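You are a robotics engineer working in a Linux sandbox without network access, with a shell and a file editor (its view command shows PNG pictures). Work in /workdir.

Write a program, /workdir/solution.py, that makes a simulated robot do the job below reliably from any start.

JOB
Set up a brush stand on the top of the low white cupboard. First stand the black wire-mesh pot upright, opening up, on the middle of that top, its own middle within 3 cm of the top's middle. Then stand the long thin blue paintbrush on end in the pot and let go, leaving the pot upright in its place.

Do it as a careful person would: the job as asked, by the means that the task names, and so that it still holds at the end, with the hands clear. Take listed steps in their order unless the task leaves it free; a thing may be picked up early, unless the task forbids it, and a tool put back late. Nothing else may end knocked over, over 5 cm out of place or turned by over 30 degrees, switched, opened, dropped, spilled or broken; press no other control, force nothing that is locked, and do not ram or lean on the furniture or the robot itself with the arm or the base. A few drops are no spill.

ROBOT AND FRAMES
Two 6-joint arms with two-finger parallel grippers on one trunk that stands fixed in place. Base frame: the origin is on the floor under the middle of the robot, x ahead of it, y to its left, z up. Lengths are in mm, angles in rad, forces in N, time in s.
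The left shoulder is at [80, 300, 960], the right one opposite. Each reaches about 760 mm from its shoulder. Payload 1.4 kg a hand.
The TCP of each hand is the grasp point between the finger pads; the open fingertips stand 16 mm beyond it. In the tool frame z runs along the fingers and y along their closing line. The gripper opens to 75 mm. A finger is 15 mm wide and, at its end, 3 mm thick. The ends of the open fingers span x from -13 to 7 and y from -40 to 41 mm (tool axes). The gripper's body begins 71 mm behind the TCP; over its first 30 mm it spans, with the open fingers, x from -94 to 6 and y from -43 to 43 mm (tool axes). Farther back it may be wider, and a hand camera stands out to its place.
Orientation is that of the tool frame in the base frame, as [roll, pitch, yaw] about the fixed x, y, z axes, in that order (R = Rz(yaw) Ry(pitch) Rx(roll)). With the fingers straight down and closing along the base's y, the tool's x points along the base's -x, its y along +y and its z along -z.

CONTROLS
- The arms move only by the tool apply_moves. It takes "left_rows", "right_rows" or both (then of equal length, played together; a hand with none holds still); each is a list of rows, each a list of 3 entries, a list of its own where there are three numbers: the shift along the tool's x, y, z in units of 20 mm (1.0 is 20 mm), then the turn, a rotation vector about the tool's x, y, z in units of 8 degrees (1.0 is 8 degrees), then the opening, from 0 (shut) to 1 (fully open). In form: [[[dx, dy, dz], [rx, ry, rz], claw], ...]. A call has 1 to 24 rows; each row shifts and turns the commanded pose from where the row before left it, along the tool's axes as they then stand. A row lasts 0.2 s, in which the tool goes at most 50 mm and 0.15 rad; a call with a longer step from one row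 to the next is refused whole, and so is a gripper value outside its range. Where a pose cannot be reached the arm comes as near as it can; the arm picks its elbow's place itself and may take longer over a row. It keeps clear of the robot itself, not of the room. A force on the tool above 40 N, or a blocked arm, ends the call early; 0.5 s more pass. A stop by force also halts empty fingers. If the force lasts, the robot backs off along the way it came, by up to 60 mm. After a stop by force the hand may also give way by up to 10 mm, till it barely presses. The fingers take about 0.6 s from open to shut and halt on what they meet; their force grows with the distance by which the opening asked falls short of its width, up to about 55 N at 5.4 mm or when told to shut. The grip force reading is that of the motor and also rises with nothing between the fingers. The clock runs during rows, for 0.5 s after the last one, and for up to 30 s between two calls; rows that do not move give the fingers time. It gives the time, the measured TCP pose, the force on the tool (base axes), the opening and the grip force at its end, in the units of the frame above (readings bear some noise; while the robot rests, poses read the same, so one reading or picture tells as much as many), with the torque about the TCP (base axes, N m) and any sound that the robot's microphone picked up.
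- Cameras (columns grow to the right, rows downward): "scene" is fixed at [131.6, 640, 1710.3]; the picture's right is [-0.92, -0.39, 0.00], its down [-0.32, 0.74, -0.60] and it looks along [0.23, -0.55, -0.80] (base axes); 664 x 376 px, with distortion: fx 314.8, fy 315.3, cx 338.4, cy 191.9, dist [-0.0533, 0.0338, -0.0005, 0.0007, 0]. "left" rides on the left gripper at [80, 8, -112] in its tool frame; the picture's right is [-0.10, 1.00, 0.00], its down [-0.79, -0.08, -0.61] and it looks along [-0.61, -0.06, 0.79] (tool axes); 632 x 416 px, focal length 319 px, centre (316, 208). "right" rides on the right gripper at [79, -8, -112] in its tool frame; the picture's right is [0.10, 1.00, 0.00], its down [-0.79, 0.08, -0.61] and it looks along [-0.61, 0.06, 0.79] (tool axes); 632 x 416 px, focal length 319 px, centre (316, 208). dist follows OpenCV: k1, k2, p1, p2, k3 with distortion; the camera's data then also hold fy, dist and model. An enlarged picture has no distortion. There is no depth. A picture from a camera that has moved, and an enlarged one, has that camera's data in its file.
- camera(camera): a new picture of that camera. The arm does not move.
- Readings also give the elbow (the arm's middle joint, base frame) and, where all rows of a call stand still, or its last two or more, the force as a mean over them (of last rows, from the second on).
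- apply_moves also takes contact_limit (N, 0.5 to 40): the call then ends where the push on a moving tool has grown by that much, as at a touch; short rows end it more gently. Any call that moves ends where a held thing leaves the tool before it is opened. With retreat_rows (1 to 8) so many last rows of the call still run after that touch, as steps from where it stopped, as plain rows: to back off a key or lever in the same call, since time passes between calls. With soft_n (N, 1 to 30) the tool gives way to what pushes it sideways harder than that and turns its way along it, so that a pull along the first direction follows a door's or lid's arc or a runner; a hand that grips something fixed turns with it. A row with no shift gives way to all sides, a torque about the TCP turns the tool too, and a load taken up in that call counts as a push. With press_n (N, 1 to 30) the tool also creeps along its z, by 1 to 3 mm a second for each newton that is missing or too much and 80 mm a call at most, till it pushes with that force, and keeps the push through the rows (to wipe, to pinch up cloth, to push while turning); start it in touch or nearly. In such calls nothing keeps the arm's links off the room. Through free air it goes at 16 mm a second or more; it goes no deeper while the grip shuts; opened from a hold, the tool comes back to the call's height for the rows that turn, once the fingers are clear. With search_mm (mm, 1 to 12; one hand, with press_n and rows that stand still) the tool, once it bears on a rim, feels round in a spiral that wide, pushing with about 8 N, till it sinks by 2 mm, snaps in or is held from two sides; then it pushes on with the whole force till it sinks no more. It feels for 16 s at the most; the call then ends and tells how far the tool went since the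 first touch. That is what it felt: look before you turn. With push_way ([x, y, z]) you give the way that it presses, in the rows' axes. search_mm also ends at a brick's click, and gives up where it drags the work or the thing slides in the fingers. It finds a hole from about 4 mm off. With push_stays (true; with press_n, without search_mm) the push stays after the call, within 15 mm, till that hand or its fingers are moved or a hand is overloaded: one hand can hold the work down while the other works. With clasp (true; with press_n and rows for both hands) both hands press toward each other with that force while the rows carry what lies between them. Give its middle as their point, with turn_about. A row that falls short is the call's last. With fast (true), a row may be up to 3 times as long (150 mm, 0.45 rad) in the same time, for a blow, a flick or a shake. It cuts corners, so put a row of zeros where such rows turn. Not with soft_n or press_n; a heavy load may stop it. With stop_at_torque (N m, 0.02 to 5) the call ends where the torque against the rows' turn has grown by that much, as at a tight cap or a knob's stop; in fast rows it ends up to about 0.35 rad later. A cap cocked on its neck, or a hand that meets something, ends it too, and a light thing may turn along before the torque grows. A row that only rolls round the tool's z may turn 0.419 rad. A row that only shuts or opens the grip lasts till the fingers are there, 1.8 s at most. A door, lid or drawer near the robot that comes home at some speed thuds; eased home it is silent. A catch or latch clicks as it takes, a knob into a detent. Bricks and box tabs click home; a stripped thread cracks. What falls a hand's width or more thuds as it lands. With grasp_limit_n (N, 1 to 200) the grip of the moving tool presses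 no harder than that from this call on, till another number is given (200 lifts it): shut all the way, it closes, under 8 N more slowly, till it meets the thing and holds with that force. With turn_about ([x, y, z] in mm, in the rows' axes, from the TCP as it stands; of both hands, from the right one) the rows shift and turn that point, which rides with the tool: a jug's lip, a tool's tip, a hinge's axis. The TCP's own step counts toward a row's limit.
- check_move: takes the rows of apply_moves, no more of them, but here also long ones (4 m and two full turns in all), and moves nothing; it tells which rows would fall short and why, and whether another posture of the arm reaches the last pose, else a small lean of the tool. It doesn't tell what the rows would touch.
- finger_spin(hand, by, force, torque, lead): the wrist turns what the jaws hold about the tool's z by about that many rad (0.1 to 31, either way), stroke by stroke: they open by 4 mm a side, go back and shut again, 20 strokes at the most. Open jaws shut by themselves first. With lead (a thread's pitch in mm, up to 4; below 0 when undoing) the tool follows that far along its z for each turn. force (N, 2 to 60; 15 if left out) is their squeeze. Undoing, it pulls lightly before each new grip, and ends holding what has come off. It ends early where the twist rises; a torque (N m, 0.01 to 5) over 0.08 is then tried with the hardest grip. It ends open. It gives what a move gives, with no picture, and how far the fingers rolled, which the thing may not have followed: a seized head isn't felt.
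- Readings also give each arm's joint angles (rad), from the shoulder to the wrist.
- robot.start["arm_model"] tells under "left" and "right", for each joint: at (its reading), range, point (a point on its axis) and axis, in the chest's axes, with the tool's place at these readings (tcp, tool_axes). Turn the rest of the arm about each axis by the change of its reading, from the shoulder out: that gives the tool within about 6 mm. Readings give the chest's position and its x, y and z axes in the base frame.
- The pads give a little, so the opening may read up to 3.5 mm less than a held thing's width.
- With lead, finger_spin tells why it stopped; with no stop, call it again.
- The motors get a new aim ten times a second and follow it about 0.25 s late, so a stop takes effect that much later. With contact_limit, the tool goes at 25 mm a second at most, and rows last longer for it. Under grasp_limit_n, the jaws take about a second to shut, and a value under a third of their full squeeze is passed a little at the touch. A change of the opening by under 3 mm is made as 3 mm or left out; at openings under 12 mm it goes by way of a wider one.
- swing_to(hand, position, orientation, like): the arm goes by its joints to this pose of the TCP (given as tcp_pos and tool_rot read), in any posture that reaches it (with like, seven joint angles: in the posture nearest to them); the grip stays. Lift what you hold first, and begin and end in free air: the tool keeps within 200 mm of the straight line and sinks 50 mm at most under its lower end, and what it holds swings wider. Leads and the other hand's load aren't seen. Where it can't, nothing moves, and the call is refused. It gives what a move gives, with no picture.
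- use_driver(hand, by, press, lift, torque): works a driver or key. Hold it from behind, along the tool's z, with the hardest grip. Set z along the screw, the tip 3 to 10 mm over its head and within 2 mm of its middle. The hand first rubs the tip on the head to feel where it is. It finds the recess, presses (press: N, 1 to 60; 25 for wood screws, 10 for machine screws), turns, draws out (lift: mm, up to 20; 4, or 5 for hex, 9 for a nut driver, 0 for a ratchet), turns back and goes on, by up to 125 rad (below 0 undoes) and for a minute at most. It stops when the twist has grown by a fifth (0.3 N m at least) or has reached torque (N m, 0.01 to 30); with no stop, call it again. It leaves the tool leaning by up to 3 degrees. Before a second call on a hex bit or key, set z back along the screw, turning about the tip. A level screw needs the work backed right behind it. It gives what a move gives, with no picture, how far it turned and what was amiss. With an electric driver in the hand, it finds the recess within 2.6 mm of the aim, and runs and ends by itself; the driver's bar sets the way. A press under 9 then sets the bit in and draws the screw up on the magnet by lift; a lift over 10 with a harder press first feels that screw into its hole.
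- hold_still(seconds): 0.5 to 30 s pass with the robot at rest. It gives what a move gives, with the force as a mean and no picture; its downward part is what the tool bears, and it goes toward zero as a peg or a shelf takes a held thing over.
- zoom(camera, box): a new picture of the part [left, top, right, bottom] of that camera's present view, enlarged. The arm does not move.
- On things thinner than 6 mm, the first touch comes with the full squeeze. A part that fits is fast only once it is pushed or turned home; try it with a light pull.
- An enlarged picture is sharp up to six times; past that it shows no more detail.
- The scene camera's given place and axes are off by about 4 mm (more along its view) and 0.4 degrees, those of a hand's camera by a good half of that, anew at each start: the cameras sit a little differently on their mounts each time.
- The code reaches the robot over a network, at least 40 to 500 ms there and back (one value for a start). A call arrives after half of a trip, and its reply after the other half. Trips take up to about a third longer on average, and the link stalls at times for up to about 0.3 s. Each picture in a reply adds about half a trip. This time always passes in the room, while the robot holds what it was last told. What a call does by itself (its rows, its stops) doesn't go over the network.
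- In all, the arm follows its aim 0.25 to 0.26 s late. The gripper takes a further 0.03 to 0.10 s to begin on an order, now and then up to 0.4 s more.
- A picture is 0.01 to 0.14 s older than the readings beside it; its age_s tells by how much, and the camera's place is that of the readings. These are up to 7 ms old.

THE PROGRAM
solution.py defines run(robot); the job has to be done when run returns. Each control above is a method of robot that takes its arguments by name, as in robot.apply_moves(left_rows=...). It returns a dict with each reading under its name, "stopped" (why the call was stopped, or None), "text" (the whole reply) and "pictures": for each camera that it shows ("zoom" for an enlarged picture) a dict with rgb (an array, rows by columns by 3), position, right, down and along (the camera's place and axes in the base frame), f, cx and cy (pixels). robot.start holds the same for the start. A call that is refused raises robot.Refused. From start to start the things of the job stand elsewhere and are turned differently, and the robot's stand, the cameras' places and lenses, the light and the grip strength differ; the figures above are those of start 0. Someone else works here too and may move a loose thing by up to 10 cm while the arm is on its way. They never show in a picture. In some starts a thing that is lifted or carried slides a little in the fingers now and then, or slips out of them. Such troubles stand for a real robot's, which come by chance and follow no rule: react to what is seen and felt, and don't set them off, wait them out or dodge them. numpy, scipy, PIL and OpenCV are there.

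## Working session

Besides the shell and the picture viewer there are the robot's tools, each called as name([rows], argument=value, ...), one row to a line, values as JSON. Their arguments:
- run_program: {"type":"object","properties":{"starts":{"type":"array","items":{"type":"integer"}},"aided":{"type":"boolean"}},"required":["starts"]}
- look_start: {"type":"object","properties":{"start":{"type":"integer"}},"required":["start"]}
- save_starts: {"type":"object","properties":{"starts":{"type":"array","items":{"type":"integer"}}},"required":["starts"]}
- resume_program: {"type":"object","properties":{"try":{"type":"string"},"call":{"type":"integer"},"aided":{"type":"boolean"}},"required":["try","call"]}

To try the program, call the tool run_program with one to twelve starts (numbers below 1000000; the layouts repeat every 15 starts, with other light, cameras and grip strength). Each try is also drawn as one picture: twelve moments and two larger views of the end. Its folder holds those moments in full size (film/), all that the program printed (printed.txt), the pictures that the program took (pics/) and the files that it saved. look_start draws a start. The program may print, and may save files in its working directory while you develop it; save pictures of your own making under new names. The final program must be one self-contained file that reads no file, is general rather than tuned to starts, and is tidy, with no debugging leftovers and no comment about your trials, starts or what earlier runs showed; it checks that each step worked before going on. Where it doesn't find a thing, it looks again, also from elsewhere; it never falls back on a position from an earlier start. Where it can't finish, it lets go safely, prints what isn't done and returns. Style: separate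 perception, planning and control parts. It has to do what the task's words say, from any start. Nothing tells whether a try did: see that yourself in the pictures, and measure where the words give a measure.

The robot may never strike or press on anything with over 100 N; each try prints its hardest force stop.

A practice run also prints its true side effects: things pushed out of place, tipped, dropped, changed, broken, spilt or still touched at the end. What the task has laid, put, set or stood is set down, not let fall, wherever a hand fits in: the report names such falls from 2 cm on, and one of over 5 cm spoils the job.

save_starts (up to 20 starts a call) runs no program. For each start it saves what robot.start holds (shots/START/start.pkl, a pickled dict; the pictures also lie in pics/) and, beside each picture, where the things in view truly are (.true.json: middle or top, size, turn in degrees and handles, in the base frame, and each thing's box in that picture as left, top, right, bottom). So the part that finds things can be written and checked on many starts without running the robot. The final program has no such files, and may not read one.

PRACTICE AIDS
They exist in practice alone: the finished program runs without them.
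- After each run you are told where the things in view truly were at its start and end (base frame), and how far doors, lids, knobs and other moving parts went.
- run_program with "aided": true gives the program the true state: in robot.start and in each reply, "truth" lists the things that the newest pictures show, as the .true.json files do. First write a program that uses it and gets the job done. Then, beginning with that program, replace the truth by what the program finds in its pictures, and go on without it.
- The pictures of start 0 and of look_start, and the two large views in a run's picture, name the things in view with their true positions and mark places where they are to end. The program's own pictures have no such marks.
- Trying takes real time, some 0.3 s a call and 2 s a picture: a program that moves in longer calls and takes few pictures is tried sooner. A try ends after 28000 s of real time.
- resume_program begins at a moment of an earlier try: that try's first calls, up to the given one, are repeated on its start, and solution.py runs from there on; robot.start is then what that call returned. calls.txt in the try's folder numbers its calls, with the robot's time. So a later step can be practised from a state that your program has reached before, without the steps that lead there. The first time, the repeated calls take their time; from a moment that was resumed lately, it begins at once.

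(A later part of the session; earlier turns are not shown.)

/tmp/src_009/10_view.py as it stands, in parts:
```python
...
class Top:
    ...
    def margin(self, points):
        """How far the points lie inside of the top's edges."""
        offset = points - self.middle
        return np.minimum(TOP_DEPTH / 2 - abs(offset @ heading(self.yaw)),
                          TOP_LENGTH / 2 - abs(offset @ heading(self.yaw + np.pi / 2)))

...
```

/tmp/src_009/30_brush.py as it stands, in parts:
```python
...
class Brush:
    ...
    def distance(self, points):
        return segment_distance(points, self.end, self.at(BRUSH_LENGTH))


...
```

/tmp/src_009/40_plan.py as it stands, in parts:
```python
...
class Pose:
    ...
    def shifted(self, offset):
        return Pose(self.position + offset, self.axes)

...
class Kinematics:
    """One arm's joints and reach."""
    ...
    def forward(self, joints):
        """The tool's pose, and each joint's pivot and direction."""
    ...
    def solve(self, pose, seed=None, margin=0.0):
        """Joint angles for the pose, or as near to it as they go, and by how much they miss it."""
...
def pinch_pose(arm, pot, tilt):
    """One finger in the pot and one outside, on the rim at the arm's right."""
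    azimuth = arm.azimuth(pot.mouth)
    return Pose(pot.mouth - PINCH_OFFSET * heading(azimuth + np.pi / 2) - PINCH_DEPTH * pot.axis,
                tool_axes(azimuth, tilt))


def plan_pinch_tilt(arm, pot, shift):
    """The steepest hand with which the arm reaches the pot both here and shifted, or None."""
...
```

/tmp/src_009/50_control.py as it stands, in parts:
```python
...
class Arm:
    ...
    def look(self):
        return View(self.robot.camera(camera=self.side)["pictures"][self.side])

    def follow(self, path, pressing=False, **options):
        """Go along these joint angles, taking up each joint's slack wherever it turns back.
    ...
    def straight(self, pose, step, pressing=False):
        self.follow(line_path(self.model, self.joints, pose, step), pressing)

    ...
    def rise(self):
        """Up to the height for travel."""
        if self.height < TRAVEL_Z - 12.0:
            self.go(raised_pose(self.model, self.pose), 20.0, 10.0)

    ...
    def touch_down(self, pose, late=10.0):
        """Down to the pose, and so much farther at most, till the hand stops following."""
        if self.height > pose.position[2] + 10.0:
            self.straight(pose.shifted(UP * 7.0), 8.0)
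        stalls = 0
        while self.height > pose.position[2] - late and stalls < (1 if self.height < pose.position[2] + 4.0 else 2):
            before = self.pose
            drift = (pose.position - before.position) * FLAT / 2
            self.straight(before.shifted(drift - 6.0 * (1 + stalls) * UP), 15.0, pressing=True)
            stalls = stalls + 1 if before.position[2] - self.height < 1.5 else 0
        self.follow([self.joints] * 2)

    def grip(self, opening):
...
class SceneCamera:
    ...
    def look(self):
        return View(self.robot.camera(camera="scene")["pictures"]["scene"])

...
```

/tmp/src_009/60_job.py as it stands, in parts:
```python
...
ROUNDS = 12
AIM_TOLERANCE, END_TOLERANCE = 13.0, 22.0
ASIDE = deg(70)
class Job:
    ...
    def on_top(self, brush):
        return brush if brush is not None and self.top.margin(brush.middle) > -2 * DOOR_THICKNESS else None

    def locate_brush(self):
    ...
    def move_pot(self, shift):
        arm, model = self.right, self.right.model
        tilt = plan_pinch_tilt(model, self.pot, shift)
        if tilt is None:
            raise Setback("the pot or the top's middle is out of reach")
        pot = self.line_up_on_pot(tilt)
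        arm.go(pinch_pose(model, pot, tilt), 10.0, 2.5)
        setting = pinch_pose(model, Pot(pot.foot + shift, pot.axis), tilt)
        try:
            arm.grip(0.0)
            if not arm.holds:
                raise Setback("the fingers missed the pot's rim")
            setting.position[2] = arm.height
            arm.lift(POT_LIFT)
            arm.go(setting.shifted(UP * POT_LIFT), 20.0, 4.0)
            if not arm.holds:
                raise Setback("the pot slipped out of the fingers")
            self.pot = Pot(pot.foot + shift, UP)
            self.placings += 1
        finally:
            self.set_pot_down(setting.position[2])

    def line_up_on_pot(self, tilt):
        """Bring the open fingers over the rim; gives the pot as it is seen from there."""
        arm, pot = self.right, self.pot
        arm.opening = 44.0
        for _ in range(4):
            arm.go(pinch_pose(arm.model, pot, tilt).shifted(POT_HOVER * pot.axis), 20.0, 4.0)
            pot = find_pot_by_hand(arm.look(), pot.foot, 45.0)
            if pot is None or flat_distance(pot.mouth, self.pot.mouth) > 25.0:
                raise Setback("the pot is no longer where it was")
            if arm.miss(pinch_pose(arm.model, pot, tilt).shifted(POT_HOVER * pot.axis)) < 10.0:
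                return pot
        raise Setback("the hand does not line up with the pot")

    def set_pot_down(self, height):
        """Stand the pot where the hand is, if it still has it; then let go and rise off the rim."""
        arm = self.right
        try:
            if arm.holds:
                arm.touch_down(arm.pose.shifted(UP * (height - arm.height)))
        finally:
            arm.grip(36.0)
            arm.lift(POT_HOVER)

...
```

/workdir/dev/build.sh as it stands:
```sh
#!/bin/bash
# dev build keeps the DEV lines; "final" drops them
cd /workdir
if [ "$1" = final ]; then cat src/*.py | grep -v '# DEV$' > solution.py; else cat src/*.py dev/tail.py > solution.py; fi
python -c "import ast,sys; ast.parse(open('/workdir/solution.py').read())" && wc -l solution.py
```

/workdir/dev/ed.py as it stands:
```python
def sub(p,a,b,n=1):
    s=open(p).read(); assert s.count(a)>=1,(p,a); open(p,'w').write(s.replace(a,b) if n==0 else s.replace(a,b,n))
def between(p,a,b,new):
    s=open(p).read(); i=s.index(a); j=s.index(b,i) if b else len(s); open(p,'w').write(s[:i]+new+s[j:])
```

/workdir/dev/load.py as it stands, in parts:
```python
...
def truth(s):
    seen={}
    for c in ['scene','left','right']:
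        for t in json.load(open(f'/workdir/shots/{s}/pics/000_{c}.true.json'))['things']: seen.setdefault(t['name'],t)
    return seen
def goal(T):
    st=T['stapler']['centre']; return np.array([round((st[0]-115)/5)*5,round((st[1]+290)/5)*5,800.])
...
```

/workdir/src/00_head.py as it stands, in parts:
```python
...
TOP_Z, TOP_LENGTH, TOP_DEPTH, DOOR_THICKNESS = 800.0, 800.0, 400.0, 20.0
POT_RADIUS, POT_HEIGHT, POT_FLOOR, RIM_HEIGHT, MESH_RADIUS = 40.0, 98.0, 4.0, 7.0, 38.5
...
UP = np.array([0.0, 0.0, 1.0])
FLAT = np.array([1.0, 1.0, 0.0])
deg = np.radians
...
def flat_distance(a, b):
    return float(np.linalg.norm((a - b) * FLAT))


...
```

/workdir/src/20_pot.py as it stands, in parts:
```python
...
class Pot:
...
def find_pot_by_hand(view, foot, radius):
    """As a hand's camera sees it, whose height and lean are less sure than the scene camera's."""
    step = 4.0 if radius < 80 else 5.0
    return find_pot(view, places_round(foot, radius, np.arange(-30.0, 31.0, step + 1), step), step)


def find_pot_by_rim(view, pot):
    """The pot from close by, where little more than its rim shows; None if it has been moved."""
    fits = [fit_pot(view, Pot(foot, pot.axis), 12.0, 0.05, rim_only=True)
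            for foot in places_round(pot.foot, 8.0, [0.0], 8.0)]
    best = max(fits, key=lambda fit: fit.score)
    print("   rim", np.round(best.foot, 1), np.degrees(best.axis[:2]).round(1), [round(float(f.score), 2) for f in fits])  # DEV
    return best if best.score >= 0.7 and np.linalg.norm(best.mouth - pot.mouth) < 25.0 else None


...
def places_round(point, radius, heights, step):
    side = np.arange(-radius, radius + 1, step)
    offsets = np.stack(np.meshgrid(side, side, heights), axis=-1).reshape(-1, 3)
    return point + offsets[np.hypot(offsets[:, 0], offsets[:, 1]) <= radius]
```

View /tmp/m.png

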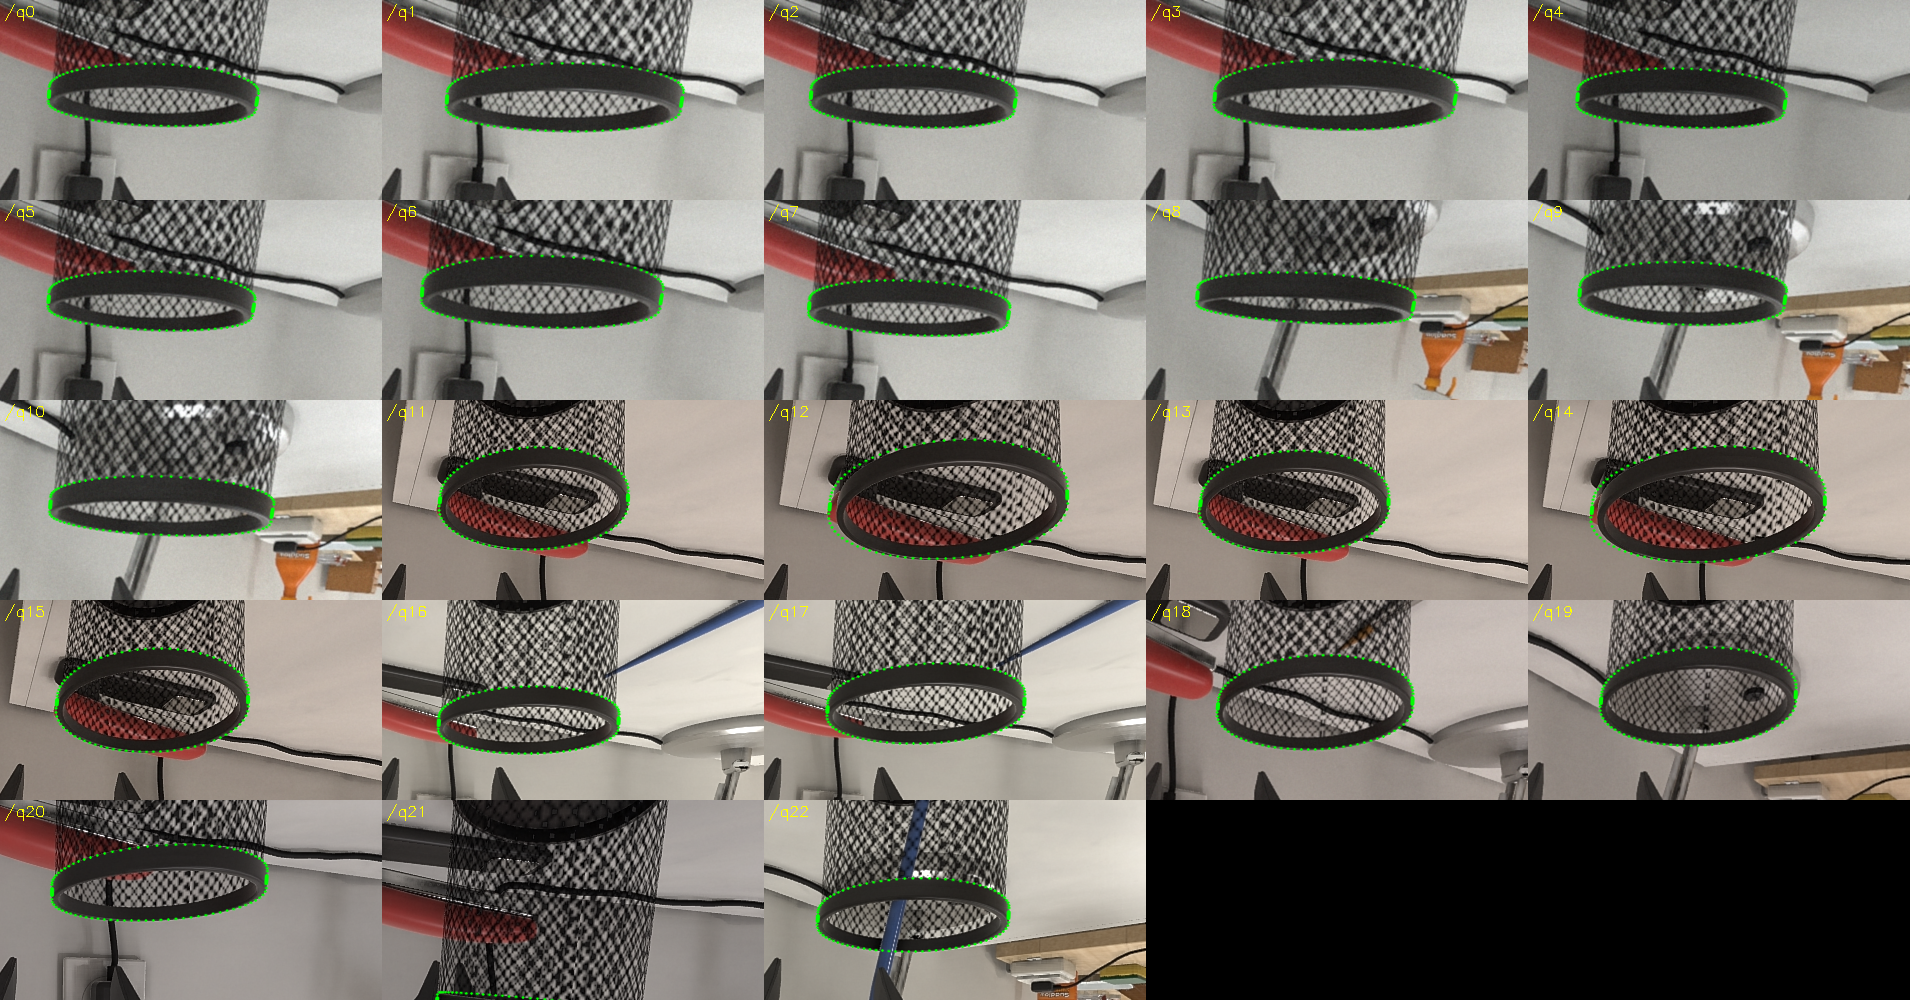

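```bash
cd /workdir; python - <<'EOF'
exec(open('dev/ed.py').read())
p='src/20_pot.py'
sub(p,'places_round(pot.foot, 8.0, [0.0], 8.0)]','places_round(pot.foot, 14.0, [0.0], 7.0)]')
sub(p,'best.score >= 0.7 and','best.score >= 0.72 and')
sub('src/60_job.py','pot = find_pot_by_hand(arm.look(), pot.foot, 45.0)\n            if pot is None or flat_distance(pot.mouth, self.pot.mouth) > 25.0:','pot = find_pot_by_rim(arm.look(), pot)\n            if pot is None:')
EOF
time python dev/t_rim.py | cut -c1-150
cat > /tmp/t.py <<'EOF'
exec(open('/workdir/dev/load.py').read())
s=pickle.load(open('/workdir/shots/8/start.pkl','rb')); m=Kinematics(s,'right')
print(np.degrees(m.limits), m.pivots)
for g in [(465,50),(515,100),(565,50),(565,100),(565,150),(585,170)]:
    for t in (46,50,54,58,62,66):
        o=[]
        for up in (0,24,45):
            P=pinch_pose(m,Pot(np.array([*g,800.]),UP),deg(t)).shifted(UP*up); q,e=m.solve(P); pv=m.forward(q)[1]
            o.append(f'{np.degrees(q[1:4]).round()} {np.linalg.norm(pv[3]-pv[1]):.0f} {e:.0f}')
        print(g,t,*o,sep=' | ')
for k in range(15):
    T=truth(k); c=[v for n,v in T.items() if 'pot' in n][0]['centre']; g=goal(T)
    print(k,np.round(c),g,np.degrees(plan_pinch_tilt(m,Pot(np.array([c[0],c[1],800.]),UP),(g-c)*FLAT)))
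EOF
python /tmp/t.py
```

```text
009_start8 15   rim [ 578.9 -126.1  798.1] [ 1.6  1. ] [0.88, 0.87, 0.96, 0.97, 0.63, 0.62, 0.96, 0.97, 0.97, 0.5, 0.53, 0.8, 0.46]
009_start8 18   rim [ 579.7 -126.4  798.3] [ 1.5  0.9] [0.92, 0.68, 0.93, 0.93, 0.57, 0.53, 0.93, 0.93, 0.7, 0.53, 0.57, 0.79, 0.54]
009_start8 26   rim [ 579.2 -125.7  798.2] [ 1.6  0.9] [0.87, 0.87, 0.96, 0.96, 0.62, 0.62, 0.96, 0.96, 0.96, 0.48, 0.48, 0.79, 0.47]
009_start8 29   rim [ 579.4 -126.2  798.3] [ 1.5  0.9] [0.92, 0.93, 0.91, 0.91, 0.69, 0.68, 0.91, 0.91, 0.68, 0.78, 0.57, 0.77, 0.41]
009_start8 38   rim [ 578.2 -125.6  797.5] [ 1.7  1. ] [0.9, 0.83, 0.9, 0.92, 0.63, 0.62, 0.91, 0.93, 0.92, 0.52, 0.52, 0.79, 0.53]
009_start8 47   rim [ 579.3 -126.   798.3] [ 1.6  1. ] [0.82, 0.81, 0.94, 0.93, 0.65, 0.64, 0.93, 0.94, 0.93, 0.51, 0.53, 0.79, 0.53]
009_start8 49   rim [ 578.6 -123.3  798.3] [ 1.6  1. ] [0.63, 0.93, 0.92, 0.67, 0.68, 0.63, 0.92, 0.91, 0.66, 0.56, 0.56, 0.92, 0.53]
009_start8 57   rim [ 578.9 -125.6  798.1] [ 1.8  0.9] [0.85, 0.78, 0.98, 0.98, 0.62, 0.6, 0.98, 0.98, 0.98, 0.49, 0.58, 0.74, 0.58]
009_start8 82   rim [ 577.9  157.8  800.2] [ 1.1  1.2] [0.98, 0.69, 0.98, 0.98, 0.69, 0.69, 0.99, 0.99, 0.98, 0.69, 0.69, 0.97, 0.67]
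009_start8 109   rim [ 575.9  148.2  800.7] [ 1.1  1.2] [0.92, 0.92, 0.92, 0.92, 0.57, 0.92, 0.92, 0.92, 0.92, 0.92, 0.91, 0.92, 0.93]
009_start8 115   rim [ 575.7  149.   801.4] [ 1.2  1.2] [0.97, 0.97, 0.97, 0.97, 0.97, 0.69, 0.97, 0.97, 0.97, 0.69, 0.97, 0.97, 0.68]
009_start6 16   rim [ 462.  -231.6  811.8] [-2.1 -2.1] [0.68, 0.93, 0.93, 0.7, 0.93, 0.93, 0.93, 0.68, 0.64, 0.93, 0.27, 0.61, 0.23]
009_start6 18   rim [ 463.2 -231.8  810.4] [-2.6 -2. ] [0.58, 0.88, 0.88, 0.72, 0.9, 0.88, 0.7, 0.71, 0.62, 0.28, 0.53, 0.52, 0.66]
009_start6 26   rim [ 462.4 -231.2  811.5] [-2.3 -2.1] [0.47, 0.93, 0.93, 0.68, 0.93, 0.93, 0.93, 0.69, 0.64, 0.94, 0.3, 0.61, 0.27]
009_start6 28   rim [ 457.8 -235.6  811.9] [-1.2 -1.7] [0.62, 0.9, 0.9, 0.69, 0.66, 0.9, 0.68, 0.69, 0.68, 0.4, 0.64, 0.62, 0.68]
009_start6 49   rim [ 462.1 -231.6  811.8] [-2.1 -2.1] [0.72, 0.94, 0.94, 0.68, 0.94, 0.94, 0.94, 0.68, 0.67, 0.68, 0.3, 0.57, 0.27]
009_start2 16   rim [ 498.9 -180.4  785.8] [ 4.3  2.7] [0.62, 0.49, 0.74, 0.57, 0.48, 0.5, 0.53, 0.97, 0.97, 0.45, 0.48, 0.97, 0.77]
009_start2 18   rim [ 499.  -180.7  786.1] [ 4.1  2.7] [0.53, 0.39, 0.76, 0.78, 0.49, 0.53, 0.52, 0.96, 0.96, 0.28, 0.97, 0.96, 0.46]
009_start0 15   rim [ 547.  -107.4  804.3] [ 0.5 -1.2] [0.7, 0.95, 0.99, 0.7, 0.53, 0.99, 0.99, 0.99, 0.71, 0.99, 0.99, 0.99, 0.7]
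009_start0 41   rim [ 528.9  107.9  807.8] [ 0.7 -1.2] [0.72, 0.91, 0.9, 0.72, 0.91, 0.91, 0.96, 0.74, 0.66, 0.97, 0.96, 0.64, 0.97]
005_start7 13   rim [ 543.4 -181.5  800.5] [-1.4  3.7] [0.89, 0.68, 0.9, 0.9, 0.58, 0.57, 0.64, 0.67, 0.74, 0.57, 0.41, 0.59, 0.42]
005_start7 16   rim [ 535.2 -179.   800.6] [-2.3 -1.4] [0.8, 0.7, 0.7, 0.71, 0.7, 0.71, 0.7, 0.7, 0.71, 0.7, 0.7, 0.71, 0.7]
006_start2 137   rim [ 547.4   71.3  790.3] [ 2.7  3.9] [0.72, 0.51, 0.8, 0.79, 0.57, 0.57, 0.78, 0.82, 0.72, 0.5, 0.62, 0.97, 0.73]
[[-148.  -88.    2.  -88.    2. -118.]
 [ 173.  118.  175.   88.  178.  118.]] [[  59.9 -300.   919.2]
 [  79.9 -299.9  960.1]
 [ 199.1 -299.2 1195.7]
 [ 441.1 -297.9 1124.6]
 [ 480.6 -297.7 1050.6]
 [ 441.1 -298.2 1015.3]]
(465, 50) | 46 | [ 32.  93.   9.] 397 0 | [ 30.  90.  14.] 406 0 | [ 29.  87.  18.] 415 0
(465, 50) | 50 | [ 30.  99.   1.] 381 0 | [ 28.  96.   6.] 390 0 | [ 27.  93.  11.] 398 0
(465, 50) | 54 | [ 29. 104.  -6.] 366 0 | [ 26. 101.  -1.] 374 0 | [ 25.  98.   3.] 382 0
(465, 50) | 58 | [ 28. 108. -14.] 351 0 | [ 25. 106.  -9.] 358 0 | [ 23. 104.  -5.] 366 0
(465, 50) | 62 | [ 27. 112. -22.] 337 0 | [ 25. 110. -17.] 343 0 | [ 22. 108. -12.] 351 0
(465, 50) | 66 | [ 28. 116. -30.] 324 0 | [ 24. 114. -25.] 330 0 | [ 22. 112. -20.] 336 0
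(515, 100) | 46 | [ 48.  66.  20.] 464 0 | [ 47.  62.  25.] 472 0 | [ 47.  58.  30.] 479 0
(515, 100) | 50 | [ 45.  73.  12.] 448 0 | [ 44.  70.  16.] 455 0 | [ 43.  66.  20.] 463 0
(515, 100) | 54 | [ 43.  80.   3.] 433 0 | [ 41.  77.   8.] 440 0 | [ 40.  74.  12.] 447 0
(515, 100) | 58 | [41. 85. -5.] 419 0 | [40. 83. -0.] 425 0 | [ 38.  80.   4.] 431 0
(515, 100) | 62 | [ 40.  90. -13.] 405 0 | [38. 88. -9.] 411 0 | [37. 86. -5.] 417 0
(515, 100) | 66 | [ 40.  95. -21.] 392 0 | [ 37.  93. -17.] 397 0 | [ 36.  91. -13.] 403 0
(565, 50) | 46 | [ 51.  61.  22.] 472 0 | [ 50.  57.  27.] 480 0 | [ 50.  53.  32.] 487 0
(565, 50) | 50 | [ 47.  69.  13.] 457 0 | [ 46.  66.  18.] 464 0 | [ 46.  62.  22.] 471 0
(565, 50) | 54 | [ 45.  76.   5.] 441 0 | [ 43.  73.   9.] 448 0 | [ 42.  70.  13.] 455 0
(565, 50) | 58 | [43. 82. -3.] 427 0 | [ 41.  80.   1.] 433 0 | [ 40.  77.   5.] 439 0
(565, 50) | 62 | [ 42.  87. -12.] 413 0 | [40. 85. -7.] 419 0 | [38. 83. -3.] 425 0
(565, 50) | 66 | [ 42.  92. -20.] 401 0 | [ 39.  90. -15.] 406 0 | [ 37.  88. -11.] 411 0
(565, 100) | 46 | [ 61.  42.  31.] 501 0 | [ 62.  34.  38.] 508 0 | [ 66.  22.  46.] 515 0
(565, 100) | 50 | [ 56.  54.  20.] 485 0 | [ 55.  49.  26.] 492 0 | [ 56.  44.  30.] 499 0
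(565, 100) | 54 | [ 53.  63.  11.] 470 0 | [ 51.  59.  16.] 476 0 | [ 51.  55.  20.] 483 0
(565, 100) | 58 | [ 50.  70.   2.] 456 0 | [ 49.  67.   6.] 462 0 | [ 48.  64.  11.] 468 0
(565, 100) | 62 | [49. 76. -6.] 442 0 | [47. 73. -2.] 448 0 | [ 45.  71.   2.] 453 0
(565, 100) | 66 | [ 48.  81. -15.] 430 0 | [ 45.  79. -10.] 435 0 | [44. 77. -7.] 440 0
(565, 150) | 46 | [ 80.   6.  47.] 515 13 | [ 78.   4.  50.] 514 18 | [ 77.   3.  52.] 514 22
(565, 150) | 50 | [ 76.  14.  40.] 516 0 | [ 76.   9.  44.] 516 5 | [ 76.   5.  48.] 515 11
(565, 150) | 54 | [ 64.  41.  21.] 502 0 | [ 64.  35.  27.] 507 0 | [ 66.  26.  34.] 513 0
(565, 150) | 58 | [ 59.  52.  10.] 487 0 | [ 59.  49.  15.] 493 0 | [ 58.  44.  20.] 498 0
(565, 150) | 62 | [ 57.  60.   1.] 474 0 | [ 55.  58.   5.] 479 0 | [ 55.  54.   9.] 484 0
(565, 150) | 66 | [55. 67. -8.] 462 0 | [53. 65. -4.] 466 0 | [52. 62. -0.] 471 0
(585, 170) | 46 | [ 82.   3.  46.] 514 34 | [ 80.   2.  48.] 514 38 | [ 78.   2.  49.] 514 42
(585, 170) | 50 | [ 82.   5.  41.] 515 23 | [ 80.   3.  44.] 514 27 | [ 79.   2.  46.] 514 31
(585, 170) | 54 | [ 80.   9.  36.] 516 12 | [ 79.   6.  39.] 515 16 | [ 78.   4.  42.] 514 20
(585, 170) | 58 | [ 75.  22.  25.] 515 0 | [ 77.  14.  31.] 516 3 | [ 78.   6.  38.] 515 9
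(585, 170) | 62 | [ 67.  41.  10.] 502 0 | [ 67.  36.  15.] 506 0 | [ 67.  30.  21.] 511 0
(585, 170) | 66 | [63. 51. -0.] 490 0 | [ 62.  48.   4.] 494 0 | [ 62.  44.   8.] 498 0
0 [ 548. -107.  849.] [ 515.  100.  800.] 46.0
1 [ 570.   14.  849.] [ 565.  100.  800.] 50.0
2 [ 504. -170.  849.] [ 565.  100.  800.] 50.0
3 [ 460. -141.  849.] [ 515.  100.  800.] 46.0
4 [ 548. -108.  849.] [ 515.  100.  800.] 46.0
5 [ 521. -201.  849.] [ 515.  100.  800.] 46.0
6 [ 459. -239.  849.] [ 465.  100.  800.] 46.0
7 [ 546. -169.  849.] [ 515.  100.  800.] 46.0
8 [ 583. -121.  849.] [ 565.  150.  800.] 58.00000000000001
9 [564. -14. 849.] [ 565.  100.  800.] 50.0
10 [ 443. -181.  849.] [ 515.   50.  800.] 46.0
11 [ 520.   16.  849.] [ 465.  150.  800.] 46.0
12 [ 467.   30.  849.] [ 515.  150.  800.] 50.0
13 [591. -85. 849.] [ 515.   50.  800.] 46.0
14 [ 465. -137.  849.] [ 465.  150.  800.] 46.0
real	0m51.225s
user	0m51.223s
sys	0m0.175s
```

```bash
cd /workdir; python - <<'EOF'
exec(open('dev/ed.py').read())
p='src/50_control.py'
sub(p,'''        """Down to the pose, and so much farther at most, till the hand stops following."""
''','''        """Down to the pose, and so much farther at most, till the hand stops following.

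        The push makes the soft arm creep sideways, so it ends by going back over the pose.
        """
''')
sub(p,'''            stalls = stalls + 1 if before.position[2] - self.height < 1.5 else 0
        self.follow([self.joints] * 2)
''','''            stalls = stalls + 1 if before.position[2] - self.height < 1.5 else 0
        self.straight(pose.shifted(UP * (self.height - pose.position[2])), 5.0)
''')
p='src/60_job.py'
sub(p,'''            self.set_pot_down(setting.position[2])
''','''            self.set_pot_down(setting)
''')
sub(p,'''    def set_pot_down(self, height):
        """Stand the pot where the hand is, if it still has it; then let go and rise off the rim."""
        arm = self.right
        try:
            if arm.holds:
                arm.touch_down(arm.pose.shifted(UP * (height - arm.height)))
''','''    def set_pot_down(self, pose):
        """Stand the pot down, where the hand is if it did not get to the pose; let go and rise."""
        arm = self.right
        if flat_distance(arm.pose.position, pose.position) > 15.0:
            pose = arm.pose.shifted(UP * (pose.position[2] - arm.height))
        try:
            if arm.holds:
                arm.touch_down(pose)
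''')
sub(p,'''        return brush if brush is not None and self.top.margin(brush.middle) > -2 * DOOR_THICKNESS else None
''','''        """The brush if it can be lying there: not off the top, and not through the pot."""
        if brush is None or self.top.margin(brush.middle) < -2 * DOOR_THICKNESS:
            return None
        return brush if brush.distance(self.pot.foot * FLAT + UP * TOP_Z) > POT_RADIUS / 2 else None
''')
sub(p,'AIM_TOLERANCE, END_TOLERANCE = 13.0, 22.0','AIM_TOLERANCE, END_TOLERANCE = 15.0, 22.0')
EOF
dev/build.sh
```

```text
1256 solution.py
```

run_program(starts=[16,18,19,20,22,24,25,26,27,28,29,21])

```text
start 16: the program ran to its end; ended at 130 s after 67 calls; force stops 0; side effects: none; picture: runs/010_start16/film.png
truly, at the start (base frame, mm): pen pot middle [570.0, 14.0, 849.0], turned 106.0 degrees; fine brush middle [429.0, -48.0, 805.0], turned -58.0 degrees; desk lamp switch middle [601.0, 244.0, 822.0], slid to -0.0 (shut 0.0, open 2.0); desk lamp middle [590.0, 329.0, 1028.0], turned -140.0 degrees; stapler arm middle [680.0, -191.0, 841.0], turned to -0.0 degrees (shut 0.0, open 9.0); stapler middle [680.0, -190.0, 816.0], turned -90.0 degrees; desk lamp plug middle [758.0, -120.0, 950.0], turned -90.0 degrees; left craft cupboard door middle [354.0, 299.0, 441.0], turned to 0.0 degrees (shut 0.0, open 108.0); desk lamp cord middle [730.0, -10.0, 821.0]
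truly, at the end (base frame, mm): pen pot middle [569.0, 99.0, 849.0], turned 113.0 degrees; craft cupboard top top [565.0, 100.0, 800.0], turned -90.0 degrees; fine brush middle [591.0, 118.0, 897.0], turned 32.0 degrees; stapler arm middle [680.0, -191.0, 841.0], turned to -0.0 degrees (shut 0.0, open 9.0); stapler middle [680.0, -190.0, 816.0], turned -90.0 degrees
truly, parts that move: desk lamp switch slides from 0 (shut) to 2 (open) mm: -0 at the start, -0 to -0 on the way, -0 at the end; stapler arm turns from 0 (shut) to 9 (open) degrees: -0 at the start, -0 to -0 on the way, -0 at the end; left craft cupboard door turns from 0 (shut) to 108 (open) degrees: 0 at the start, 0 to 0 on the way, 0 at the end; right craft cupboard door turns from 0 (shut) to 108 (open) degrees: 0 at the start, 0 to 0 on the way, 0 at the end
The pot is 87 mm from the middle of the top.
The pot is 3 mm from the middle of the top.
The pot is 4 mm from the middle of the top.
Done: the pot stands on the middle of the top with the brush in it.

start 18: the program ran to its end; ended at 128 s after 75 calls; force stops 0; side effects: none; picture: runs/010_start18/film.png
truly, at the start (base frame, mm): pen pot middle [460.0, -141.0, 849.0], turned 171.0 degrees; craft cupboard top top [515.0, 100.0, 800.0], turned -90.0 degrees; fine brush middle [388.0, -13.0, 805.0], turned 154.0 degrees; desk lamp middle [540.0, 329.0, 1028.0], turned -140.0 degrees; desk lamp switch middle [551.0, 244.0, 822.0], slid to -0.0 (shut 0.0, open 2.0); stapler arm middle [630.0, -191.0, 841.0], turned to -0.0 degrees (shut 0.0, open 9.0); stapler middle [630.0, -190.0, 816.0], turned -90.0 degrees; desk lamp plug middle [708.0, -120.0, 950.0], turned -90.0 degrees; desk lamp cord middle [680.0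, -10.0, 821.0]
truly, at the end (base frame, mm): pen pot middle [515.0, 94.0, 849.0], turned -171.0 degrees; craft cupboard top top [515.0, 100.0, 800.0], turned -90.0 degrees; fine brush middle [540.0, 111.0, 897.0], turned 42.0 degrees; stapler arm middle [630.0, -191.0, 841.0], turned to -0.0 degrees (shut 0.0, open 9.0); stapler middle [630.0, -190.0, 816.0], turned -90.0 degrees; desk lamp plug middle [708.0, -120.0, 950.0], turned -90.0 degrees
truly, parts that move: desk lamp switch slides from 0 (shut) to 2 (open) mm: -0 at the start, -0 to -0 on the way, -0 at the end; stapler arm turns from 0 (shut) to 9 (open) degrees: -0 at the start, -0 to -0 on the way, -0 at the end; right craft cupboard door turns from 0 (shut) to 108 (open) degrees: 0 at the start, 0 to 0 on the way, 0 at the end
The pot is 247 mm from the middle of the top.
Setback: the pot is no longer where it was.
The pot is 255 mm from the middle of the top.
The pot is 7 mm from the middle of the top.
The pot is 8 mm from the middle of the top.
Done: the pot stands on the middle of the top with the brush in it.

start 19: the program ran to its end; ended at 168 s after 100 calls; force stops 0; side effects: none; picture: runs/010_start19/film.png
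truly, at the start (base frame, mm): pen pot middle [548.0, -108.0, 849.0], turned 4.0 degrees; craft cupboard top top [515.0, 100.0, 800.0], turned -90.0 degrees; fine brush middle [418.0, -211.0, 805.0], turned 177.0 degrees; desk lamp middle [540.0, 329.0, 1028.0], turned -140.0 degrees; desk lamp switch middle [551.0, 244.0, 822.0], slid to -0.0 (shut 0.0, open 2.0); stapler arm middle [630.0, -191.0, 841.0], turned to -0.0 degrees (shut 0.0, open 9.0); stapler middle [630.0, -190.0, 816.0], turned -90.0 degrees; desk lamp plug middle [708.0, -120.0, 950.0], turned -90.0 degrees; desk lamp cord middle [680.0, -10.0, 821.0]
truly, at the end (base frame, mm): pen pot middle [520.0, 99.0, 849.0], turned 51.0 degrees; craft cupboard top top [515.0, 100.0, 800.0], turned -90.0 degrees; fine brush middle [543.0, 118.0, 897.0], turned 47.0 degrees; stapler arm middle [630.0, -191.0, 841.0], turned to -0.0 degrees (shut 0.0, open 9.0); stapler middle [630.0, -190.0, 816.0], turned -90.0 degrees; desk lamp plug middle [708.0, -120.0, 950.0], turned -90.0 degrees
truly, parts that move: desk lamp switch slides from 0 (shut) to 2 (open) mm: -0 at the start, -0 to -0 on the way, -0 at the end; stapler arm turns from 0 (shut) to 9 (open) degrees: -0 at the start, -0 to -0 on the way, -0 at the end; right craft cupboard door turns from 0 (shut) to 108 (open) degrees: 0 at the start, 0 to 0 on the way, 0 at the end
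The pot is 207 mm from the middle of the top.
  36.5 r go<move_pot to [539, 70, 923] err [12, -74, 13] Fz 1 w 0.0 lag [6.6, 10.6, -15.3, 6.8, -0.8, -0.3] ['stopped in row 8 (right hand): the held thing left the tool; the commanded pose is now the measured one']
Setback: the right arm was stopped: stopped in row 8 (right hand): the held thing left the tool; the commanded pose is now the measured one.
The pot is 104 mm from the middle of the top.
The pot is 6 mm from the middle of the top.
The pot is 6 mm from the middle of the top.
Done: the pot stands on the middle of the top with the brush in it.

start 20: the program ran to its end; ended at 112 s after 62 calls; force stops 0; side effects: none; picture: runs/010_start20/film.png
truly, at the start (base frame, mm): pen pot middle [521.0, -201.0, 849.0], turned -15.0 degrees; craft cupboard top top [515.0, 100.0, 800.0], turned -90.0 degrees; fine brush middle [399.0, -186.0, 805.0], turned 72.0 degrees; desk lamp middle [540.0, 329.0, 1028.0], turned -140.0 degrees; desk lamp switch middle [551.0, 244.0, 822.0], slid to -0.0 (shut 0.0, open 2.0); stapler arm middle [630.0, -191.0, 841.0], turned to -0.0 degrees (shut 0.0, open 9.0); stapler middle [630.0, -190.0, 816.0], turned -90.0 degrees; desk lamp plug middle [708.0, -120.0, 950.0], turned -90.0 degrees; desk lamp cord middle [680.0, -10.0, 821.0]
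truly, at the end (base frame, mm): pen pot middle [514.0, 102.0, 849.0], turned 13.0 degrees; craft cupboard top top [515.0, 100.0, 800.0], turned -90.0 degrees; fine brush middle [537.0, 121.0, 897.0], turned 42.0 degrees; stapler arm middle [630.0, -191.0, 841.0], turned to -0.0 degrees (shut 0.0, open 9.0); stapler middle [630.0, -190.0, 816.0], turned -90.0 degrees; desk lamp plug middle [708.0, -120.0, 950.0], turned -90.0 degrees
truly, parts that move: desk lamp switch slides from 0 (shut) to 2 (open) mm: -0 at the start, -0 to -0 on the way, -0 at the end; stapler arm turns from 0 (shut) to 9 (open) degrees: -0 at the start, -0 to -0 on the way, -0 at the end; right craft cupboard door turns from 0 (shut) to 108 (open) degrees: 0 at the start, 0 to 0 on the way, 0 at the end
The pot is 300 mm from the middle of the top.
The pot is 5 mm from the middle of the top.
The pot is 4 mm from the middle of the top.
Done: the pot stands on the middle of the top with the brush in it.

start 22: the program ran to its end; ended at 255 s after 139 calls; force stops 0; side effects: none; picture: runs/010_start22/film.png
truly, at the start (base frame, mm): pen pot middle [546.0, -169.0, 849.0], turned 103.0 degrees; craft cupboard top top [515.0, 100.0, 800.0], turned -90.0 degrees; fine brush middle [416.0, -100.0, 805.0], turned -119.0 degrees; desk lamp middle [540.0, 329.0, 1028.0], turned -140.0 degrees; desk lamp switch middle [551.0, 244.0, 822.0], slid to -0.0 (shut 0.0, open 2.0); stapler arm middle [630.0, -191.0, 841.0], turned to -0.0 degrees (shut 0.0, open 9.0); stapler middle [630.0, -190.0, 816.0], turned -90.0 degrees; desk lamp plug middle [708.0, -120.0, 950.0], turned -90.0 degrees; desk lamp cord middle [680.0, -10.0, 821.0]
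truly, at the end (base frame, mm): pen pot middle [521.0, 105.0, 849.0], turned 146.0 degrees; craft cupboard top top [515.0, 100.0, 800.0], turned -90.0 degrees; fine brush middle [543.0, 124.0, 897.0], turned 35.0 degrees; stapler arm middle [630.0, -191.0, 841.0], turned to -0.0 degrees (shut 0.0, open 9.0); stapler middle [630.0, -190.0, 816.0], turned -90.0 degrees; desk lamp plug middle [708.0, -120.0, 950.0], turned -90.0 degrees
truly, parts that move: desk lamp switch slides from 0 (shut) to 2 (open) mm: -0 at the start, -0 to -0 on the way, -0 at the end; stapler arm turns from 0 (shut) to 9 (open) degrees: -0 at the start, -0 to -0 on the way, -0 at the end; right craft cupboard door turns from 0 (shut) to 108 (open) degrees: 0 at the start, 0 to 0 on the way, 0 at the end
The pot is 273 mm from the middle of the top.
  39.4 r go<move_pot to [535, 68, 918] err [17, -193, 10] Fz 0 w 0.0 lag [18.3, 20.5, -31.2, 12.8, -0.6, -0.5] ['stopped in row 5 (right hand): the held thing left the tool; the commanded pose is now the measured one']
Setback: the right arm was stopped: stopped in row 5 (right hand): the held thing left the tool; the commanded pose is now the measured one.
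The pot is 226 mm from the middle of the top.
The pot is 12 mm from the middle of the top.
 138.9 r go<rise<travel<carry_brush to [399, -169, 948] err [0, 0, -1] Fz 0 w 0.0 lag [-0.1, -0.7, -0.6, 0.6, -0.1, 0.2] ['stopped in row 5 (right hand): the held thing left the tool; the commanded pose is now the measured one']
Setback: the right arm was stopped: stopped in row 5 (right hand): the held thing left the tool; the commanded pose is now the measured one.
The pot is 13 mm from the middle of the top.
 177.3 r go<rise<travel<carry_brush to [401, -183, 948] err [0, 0, 0] Fz 0 w 0.0 lag [-0.1, -0.6, -0.6, 0.5, -0.1, 0.3] ['stopped in row 5 (right hand): the held thing left the tool; the commanded pose is now the measured one']
Setback: the right arm was stopped: stopped in row 5 (right hand): the held thing left the tool; the commanded pose is now the measured one.
The pot is 13 mm from the middle of the top.
The pot is 13 mm from the middle of the top.
Done: the pot stands on the middle of the top with the brush in it.

start 24: the program ran to its end; ended at 131 s after 71 calls; force stops 0; side effects: none; picture: runs/010_start24/film.png
truly, at the start (base frame, mm): pen pot middle [564.0, -14.0, 849.0], turned 115.0 degrees; fine brush middle [406.0, -85.0, 805.0], turned 108.0 degrees; desk lamp switch middle [601.0, 244.0, 822.0], slid to -0.0 (shut 0.0, open 2.0); desk lamp middle [590.0, 329.0, 1028.0], turned -140.0 degrees; stapler arm middle [680.0, -191.0, 841.0], turned to -0.0 degrees (shut 0.0, open 9.0); stapler middle [680.0, -190.0, 816.0], turned -90.0 degrees; desk lamp plug middle [758.0, -120.0, 950.0], turned -90.0 degrees; left craft cupboard door middle [354.0, 299.0, 441.0], turned to 0.0 degrees (shut 0.0, open 108.0); desk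 lamp cord middle [730.0, -10.0, 821.0]
truly, at the end (base frame, mm): pen pot middle [558.0, 96.0, 849.0], turned 128.0 degrees; craft cupboard top top [565.0, 100.0, 800.0], turned -90.0 degrees; fine brush middle [575.0, 120.0, 897.0], turned 46.0 degrees; stapler arm middle [680.0, -191.0, 841.0], turned to -0.0 degrees (shut 0.0, open 9.0); stapler middle [680.0, -190.0, 816.0], turned -90.0 degrees
truly, parts that move: desk lamp switch slides from 0 (shut) to 2 (open) mm: -0 at the start, -0 to -0 on the way, -0 at the end; stapler arm turns from 0 (shut) to 9 (open) degrees: -0 at the start, -0 to -0 on the way, -0 at the end; left craft cupboard door turns from 0 (shut) to 108 (open) degrees: 0 at the start, 0 to 0 on the way, 0 at the end; right craft cupboard door turns from 0 (shut) to 108 (open) degrees: 0 at the start, 0 to 0 on the way, 0 at the end
The pot is 115 mm from the middle of the top.
The pot is 9 mm from the middle of the top.
The pot is 9 mm from the middle of the top.
Done: the pot stands on the middle of the top with the brush in it.

start 25: the program ran to its end; ended at 130 s after 62 calls; force stops 0; side effects: none; picture: runs/010_start25/film.png
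truly, at the start (base frame, mm): pen pot middle [443.0, -181.0, 849.0], turned -98.0 degrees; craft cupboard top top [515.0, 50.0, 800.0], turned -90.0 degrees; fine brush middle [354.0, -239.0, 805.0], turned -89.0 degrees; stapler arm middle [630.0, -241.0, 841.0], turned to -0.0 degrees (shut 0.0, open 9.0); stapler middle [630.0, -240.0, 816.0], turned -90.0 degrees; desk lamp middle [540.0, 279.0, 1028.0], turned -140.0 degrees; desk lamp switch middle [551.0, 194.0, 822.0], slid to -0.0 (shut 0.0, open 2.0); desk lamp plug middle [708.0, -170.0, 950.0], turned -90.0 degrees; desk lamp cord middle [680.0, -60.0, 821.0]; left craft cupboard door middle [304.0, 249.0, 441.0], turned to 0.0 degrees (shut 0.0, open 108.0)
truly, at the end (base frame, mm): pen pot middle [527.0, 48.0, 849.0], turned -87.0 degrees; craft cupboard top top [515.0, 50.0, 800.0], turned -90.0 degrees; fine brush middle [548.0, 68.0, 897.0], turned 41.0 degrees; stapler arm middle [630.0, -241.0, 841.0], turned to -0.0 degrees (shut 0.0, open 9.0); stapler middle [630.0, -240.0, 816.0], turned -90.0 degrees; desk lamp plug middle [708.0, -170.0, 950.0], turned -90.0 degrees
truly, parts that move: stapler arm turns from 0 (shut) to 9 (open) degrees: -0 at the start, -0 to -0 on the way, -0 at the end; desk lamp switch slides from 0 (shut) to 2 (open) mm: -0 at the start, -0 to -0 on the way, -0 at the end; left craft cupboard door turns from 0 (shut) to 108 (open) degrees: 0 at the start, 0 to 0 on the way, 0 at the end; right craft cupboard door turns from 0 (shut) to 108 (open) degrees: 0 at the start, 0 to 0 on the way, 0 at the end
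The pot is 241 mm from the middle of the top.
The pot is 11 mm from the middle of the top.
The pot is 11 mm from the middle of the top.
Done: the pot stands on the middle of the top with the brush in it.

start 26: the program ran to its end; ended at 192 s after 115 calls; force stops 0; side effects: none; picture: runs/010_start26/film.png
truly, at the start (base frame, mm): pen pot middle [520.0, 16.0, 849.0], turned 150.0 degrees; craft cupboard top top [465.0, 150.0, 800.0], turned -90.0 degrees; fine brush middle [353.0, -63.0, 805.0], turned -105.0 degrees; desk lamp switch middle [501.0, 294.0, 822.0], slid to -0.0 (shut 0.0, open 2.0); desk lamp middle [490.0, 379.0, 1028.0], turned -140.0 degrees; stapler middle [580.0, -140.0, 816.0], turned -90.0 degrees; stapler arm middle [580.0, -141.0, 841.0], turned to -0.0 degrees (shut 0.0, open 9.0); desk lamp plug middle [658.0, -70.0, 950.0], turned -90.0 degrees; desk lamp cord middle [630.0, 40.0, 821.0]
truly, at the end (base frame, mm): pen pot middle [465.0, 159.0, 849.0], turned 161.0 degrees; craft cupboard top top [465.0, 150.0, 800.0], turned -90.0 degrees; fine brush middle [475.0, 187.0, 897.0], turned 70.0 degrees; stapler arm middle [580.0, -141.0, 841.0], turned to -0.0 degrees (shut 0.0, open 9.0); stapler middle [580.0, -140.0, 816.0], turned -90.0 degrees; desk lamp plug middle [658.0, -70.0, 950.0], turned -90.0 degrees; desk lamp middle [490.0, 379.0, 1028.0], turned -140.0 degrees
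truly, parts that move: desk lamp switch slides from 0 (shut) to 2 (open) mm: -0 at the start, -0 to -0 on the way, -0 at the end; stapler arm turns from 0 (shut) to 9 (open) degrees: -0 at the start, -0 to -0 on the way, -0 at the end; right craft cupboard door turns from 0 (shut) to 108 (open) degrees: 0 at the start, 0 to 0 on the way, 0 at the end
The pot is 152 mm from the middle of the top.
Setback: the pot is no longer where it was.
The pot is 87 mm from the middle of the top.
The pot is 3 mm from the middle of the top.
19.6 r go<lift<carry_brush<insert_brush to [393, -91, 860] err [0, 0, -3] Fz 0 w 0.0 lag [-0.0, -1.0, -0.6, 0.7, 0.0, 0.0] ['stopped in row 5 (right hand): the held thing left the tool; the commanded pose is now the measured one']
Setback: the right arm was stopped: stopped in row 5 (right hand): the held thing left the tool; the commanded pose is now the measured one.
The pot is 5 mm from the middle of the top.
The pot is 9 mm from the middle of the top.
Done: the pot stands on the middle of the top with the brush in it.

start 27: the program ran to its end; ended at 129 s after 70 calls; force stops 0; side effects: none; picture: runs/010_start27/film.png
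truly, at the start (base frame, mm): pen pot middle [467.0, 30.0, 849.0], turned -3.0 degrees; craft cupboard top top [515.0, 150.0, 800.0], turned -90.0 degrees; fine brush middle [365.0, -146.0, 805.0], turned 110.0 degrees; desk lamp switch middle [551.0, 294.0, 822.0], slid to -0.0 (shut 0.0, open 2.0); desk lamp middle [540.0, 379.0, 1028.0], turned -140.0 degrees; stapler middle [630.0, -140.0, 816.0], turned -90.0 degrees; stapler arm middle [630.0, -141.0, 841.0], turned to -0.0 degrees (shut 0.0, open 9.0); desk lamp plug middle [708.0, -70.0, 950.0], turned -90.0 degrees; desk lamp cord middle [680.0, 40.0, 821.0]
truly, at the end (base frame, mm): pen pot middle [516.0, 147.0, 849.0], turned 3.0 degrees; craft cupboard top top [515.0, 150.0, 800.0], turned -90.0 degrees; fine brush middle [533.0, 171.0, 897.0], turned 53.0 degrees; stapler arm middle [630.0, -141.0, 841.0], turned to -0.0 degrees (shut 0.0, open 9.0); stapler middle [630.0, -140.0, 816.0], turned -90.0 degrees
truly, parts that move: desk lamp switch slides from 0 (shut) to 2 (open) mm: -0 at the start, -0 to -0 on the way, -0 at the end; stapler arm turns from 0 (shut) to 9 (open) degrees: -0 at the start, -0 to -0 on the way, -0 at the end; right craft cupboard door turns from 0 (shut) to 108 (open) degrees: 0 at the start, 0 to 0 on the way, 0 at the end
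The pot is 128 mm from the middle of the top.
The pot is 2 mm from the middle of the top.
The pot is 2 mm from the middle of the top.
Done: the pot stands on the middle of the top with the brush in it.

start 28: the program ran to its end; ended at 111 s after 66 calls; force stops 0; side effects: none; picture: runs/010_start28/film.png
truly, at the start (base frame, mm): pen pot middle [591.0, -85.0, 849.0], turned -173.0 degrees; craft cupboard top top [515.0, 50.0, 800.0], turned -90.0 degrees; fine brush middle [369.0, -167.0, 805.0], turned -87.0 degrees; stapler arm middle [630.0, -241.0, 841.0], turned to -0.0 degrees (shut 0.0, open 9.0); stapler middle [630.0, -240.0, 816.0], turned -90.0 degrees; desk lamp middle [540.0, 279.0, 1028.0], turned -140.0 degrees; desk lamp plug middle [708.0, -170.0, 950.0], turned -90.0 degrees; desk lamp cord middle [680.0, -60.0, 821.0]; left craft cupboard door middle [304.0, 249.0, 441.0], turned to 0.0 degrees (shut 0.0, open 108.0)
truly, at the end (base frame, mm): pen pot middle [517.0, 47.0, 849.0], turned -161.0 degrees; craft cupboard top top [515.0, 50.0, 800.0], turned -90.0 degrees; fine brush middle [538.0, 67.0, 897.0], turned 47.0 degrees; stapler arm middle [630.0, -241.0, 841.0], turned to -0.0 degrees (shut 0.0, open 9.0); stapler middle [630.0, -240.0, 816.0], turned -90.0 degrees; desk lamp plug middle [708.0, -170.0, 950.0], turned -90.0 degrees
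truly, parts that move: stapler arm turns from 0 (shut) to 9 (open) degrees: -0 at the start, -0 to -0 on the way, -0 at the end; left craft cupboard door turns from 0 (shut) to 108 (open) degrees: 0 at the start, 0 to 0 on the way, 0 at the end; desk lamp switch slides from 0 (shut) to 2 (open) mm: -0 at the start, -0 to -0 on the way, -0 at the end; right craft cupboard door turns from 0 (shut) to 108 (open) degrees: 0 at the start, 0 to 0 on the way, 0 at the end
The pot is 154 mm from the middle of the top.
The pot is 3 mm from the middle of the top.
The pot is 3 mm from the middle of the top.
Done: the pot stands on the middle of the top with the brush in it.

start 29: the program ran to its end; ended at 160 s after 92 calls; force stops 0; side effects: none; picture: runs/010_start29/film.png
truly, at the start (base frame, mm): pen pot middle [465.0, -137.0, 849.0], turned 17.0 degrees; craft cupboard top top [465.0, 150.0, 800.0], turned -90.0 degrees; fine brush middle [366.0, -22.0, 805.0], turned -87.0 degrees; desk lamp switch middle [501.0, 294.0, 822.0], slid to -0.0 (shut 0.0, open 2.0); desk lamp middle [490.0, 379.0, 1028.0], turned -140.0 degrees; stapler middle [580.0, -140.0, 816.0], turned -90.0 degrees; stapler arm middle [580.0, -141.0, 841.0], turned to -0.0 degrees (shut 0.0, open 9.0); desk lamp plug middle [658.0, -70.0, 950.0], turned -90.0 degrees; desk lamp cord middle [630.0, 40.0, 821.0]
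truly, at the end (base frame, mm): pen pot middle [475.0, 149.0, 849.0], turned 27.0 degrees; craft cupboard top top [465.0, 150.0, 800.0], turned -90.0 degrees; fine brush middle [492.0, 174.0, 897.0], turned 48.0 degrees; stapler arm middle [580.0, -141.0, 841.0], turned to -0.0 degrees (shut 0.0, open 9.0); stapler middle [580.0, -140.0, 816.0], turned -90.0 degrees; desk lamp plug middle [658.0, -70.0, 950.0], turned -90.0 degrees; desk lamp middle [490.0, 379.0, 1028.0], turned -140.0 degrees
truly, parts that move: desk lamp switch slides from 0 (shut) to 2 (open) mm: -0 at the start, -0 to -0 on the way, -0 at the end; stapler arm turns from 0 (shut) to 9 (open) degrees: -0 at the start, -0 to -0 on the way, -0 at the end; right craft cupboard door turns from 0 (shut) to 108 (open) degrees: 0 at the start, 0 to 0 on the way, 0 at the end
The pot is 285 mm from the middle of the top.
Setback: the pot is no longer where it was.
The pot is 188 mm from the middle of the top.
The pot is 9 mm from the middle of the top.
The pot is 9 mm from the middle of the top.
Done: the pot stands on the middle of the top with the brush in it.

start 21: the program ran to its end; ended at 161 s after 80 calls; force stops 0; side effects: none; picture: runs/010_start21/film.png
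truly, at the start (base frame, mm): pen pot middle [459.0, -239.0, 849.0], turned 40.0 degrees; craft cupboard top top [465.0, 100.0, 800.0], turned -90.0 degrees; fine brush middle [289.0, -124.0, 805.0], turned -77.0 degrees; desk lamp middle [490.0, 329.0, 1028.0], turned -140.0 degrees; desk lamp switch middle [501.0, 244.0, 822.0], slid to -0.0 (shut 0.0, open 2.0); stapler arm middle [580.0, -191.0, 841.0], turned to -0.0 degrees (shut 0.0, open 9.0); stapler middle [580.0, -190.0, 816.0], turned -90.0 degrees; desk lamp plug middle [658.0, -120.0, 950.0], turned -90.0 degrees; desk lamp cord middle [630.0, -10.0, 821.0]
truly, at the end (base frame, mm): pen pot middle [476.0, 110.0, 849.0], turned 56.0 degrees; craft cupboard top top [465.0, 100.0, 800.0], turned -90.0 degrees; fine brush middle [496.0, 132.0, 897.0], turned 50.0 degrees; stapler arm middle [580.0, -191.0, 841.0], turned to -0.0 degrees (shut 0.0, open 9.0); stapler middle [580.0, -190.0, 816.0], turned -90.0 degrees; desk lamp plug middle [658.0, -120.0, 950.0], turned -90.0 degrees
truly, parts that move: desk lamp switch slides from 0 (shut) to 2 (open) mm: -0 at the start, -0 to -0 on the way, -0 at the end; stapler arm turns from 0 (shut) to 9 (open) degrees: -0 at the start, -0 to -0 on the way, -0 at the end; right craft cupboard door turns from 0 (shut) to 108 (open) degrees: 0 at the start, 0 to 0 on the way, 0 at the end
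The pot is 308 mm from the middle of the top.
The pot is 31 mm from the middle of the top.
The pot is 13 mm from the middle of the top.
The pot is 14 mm from the middle of the top.
Done: the pot stands on the middle of the top with the brush in it.
```

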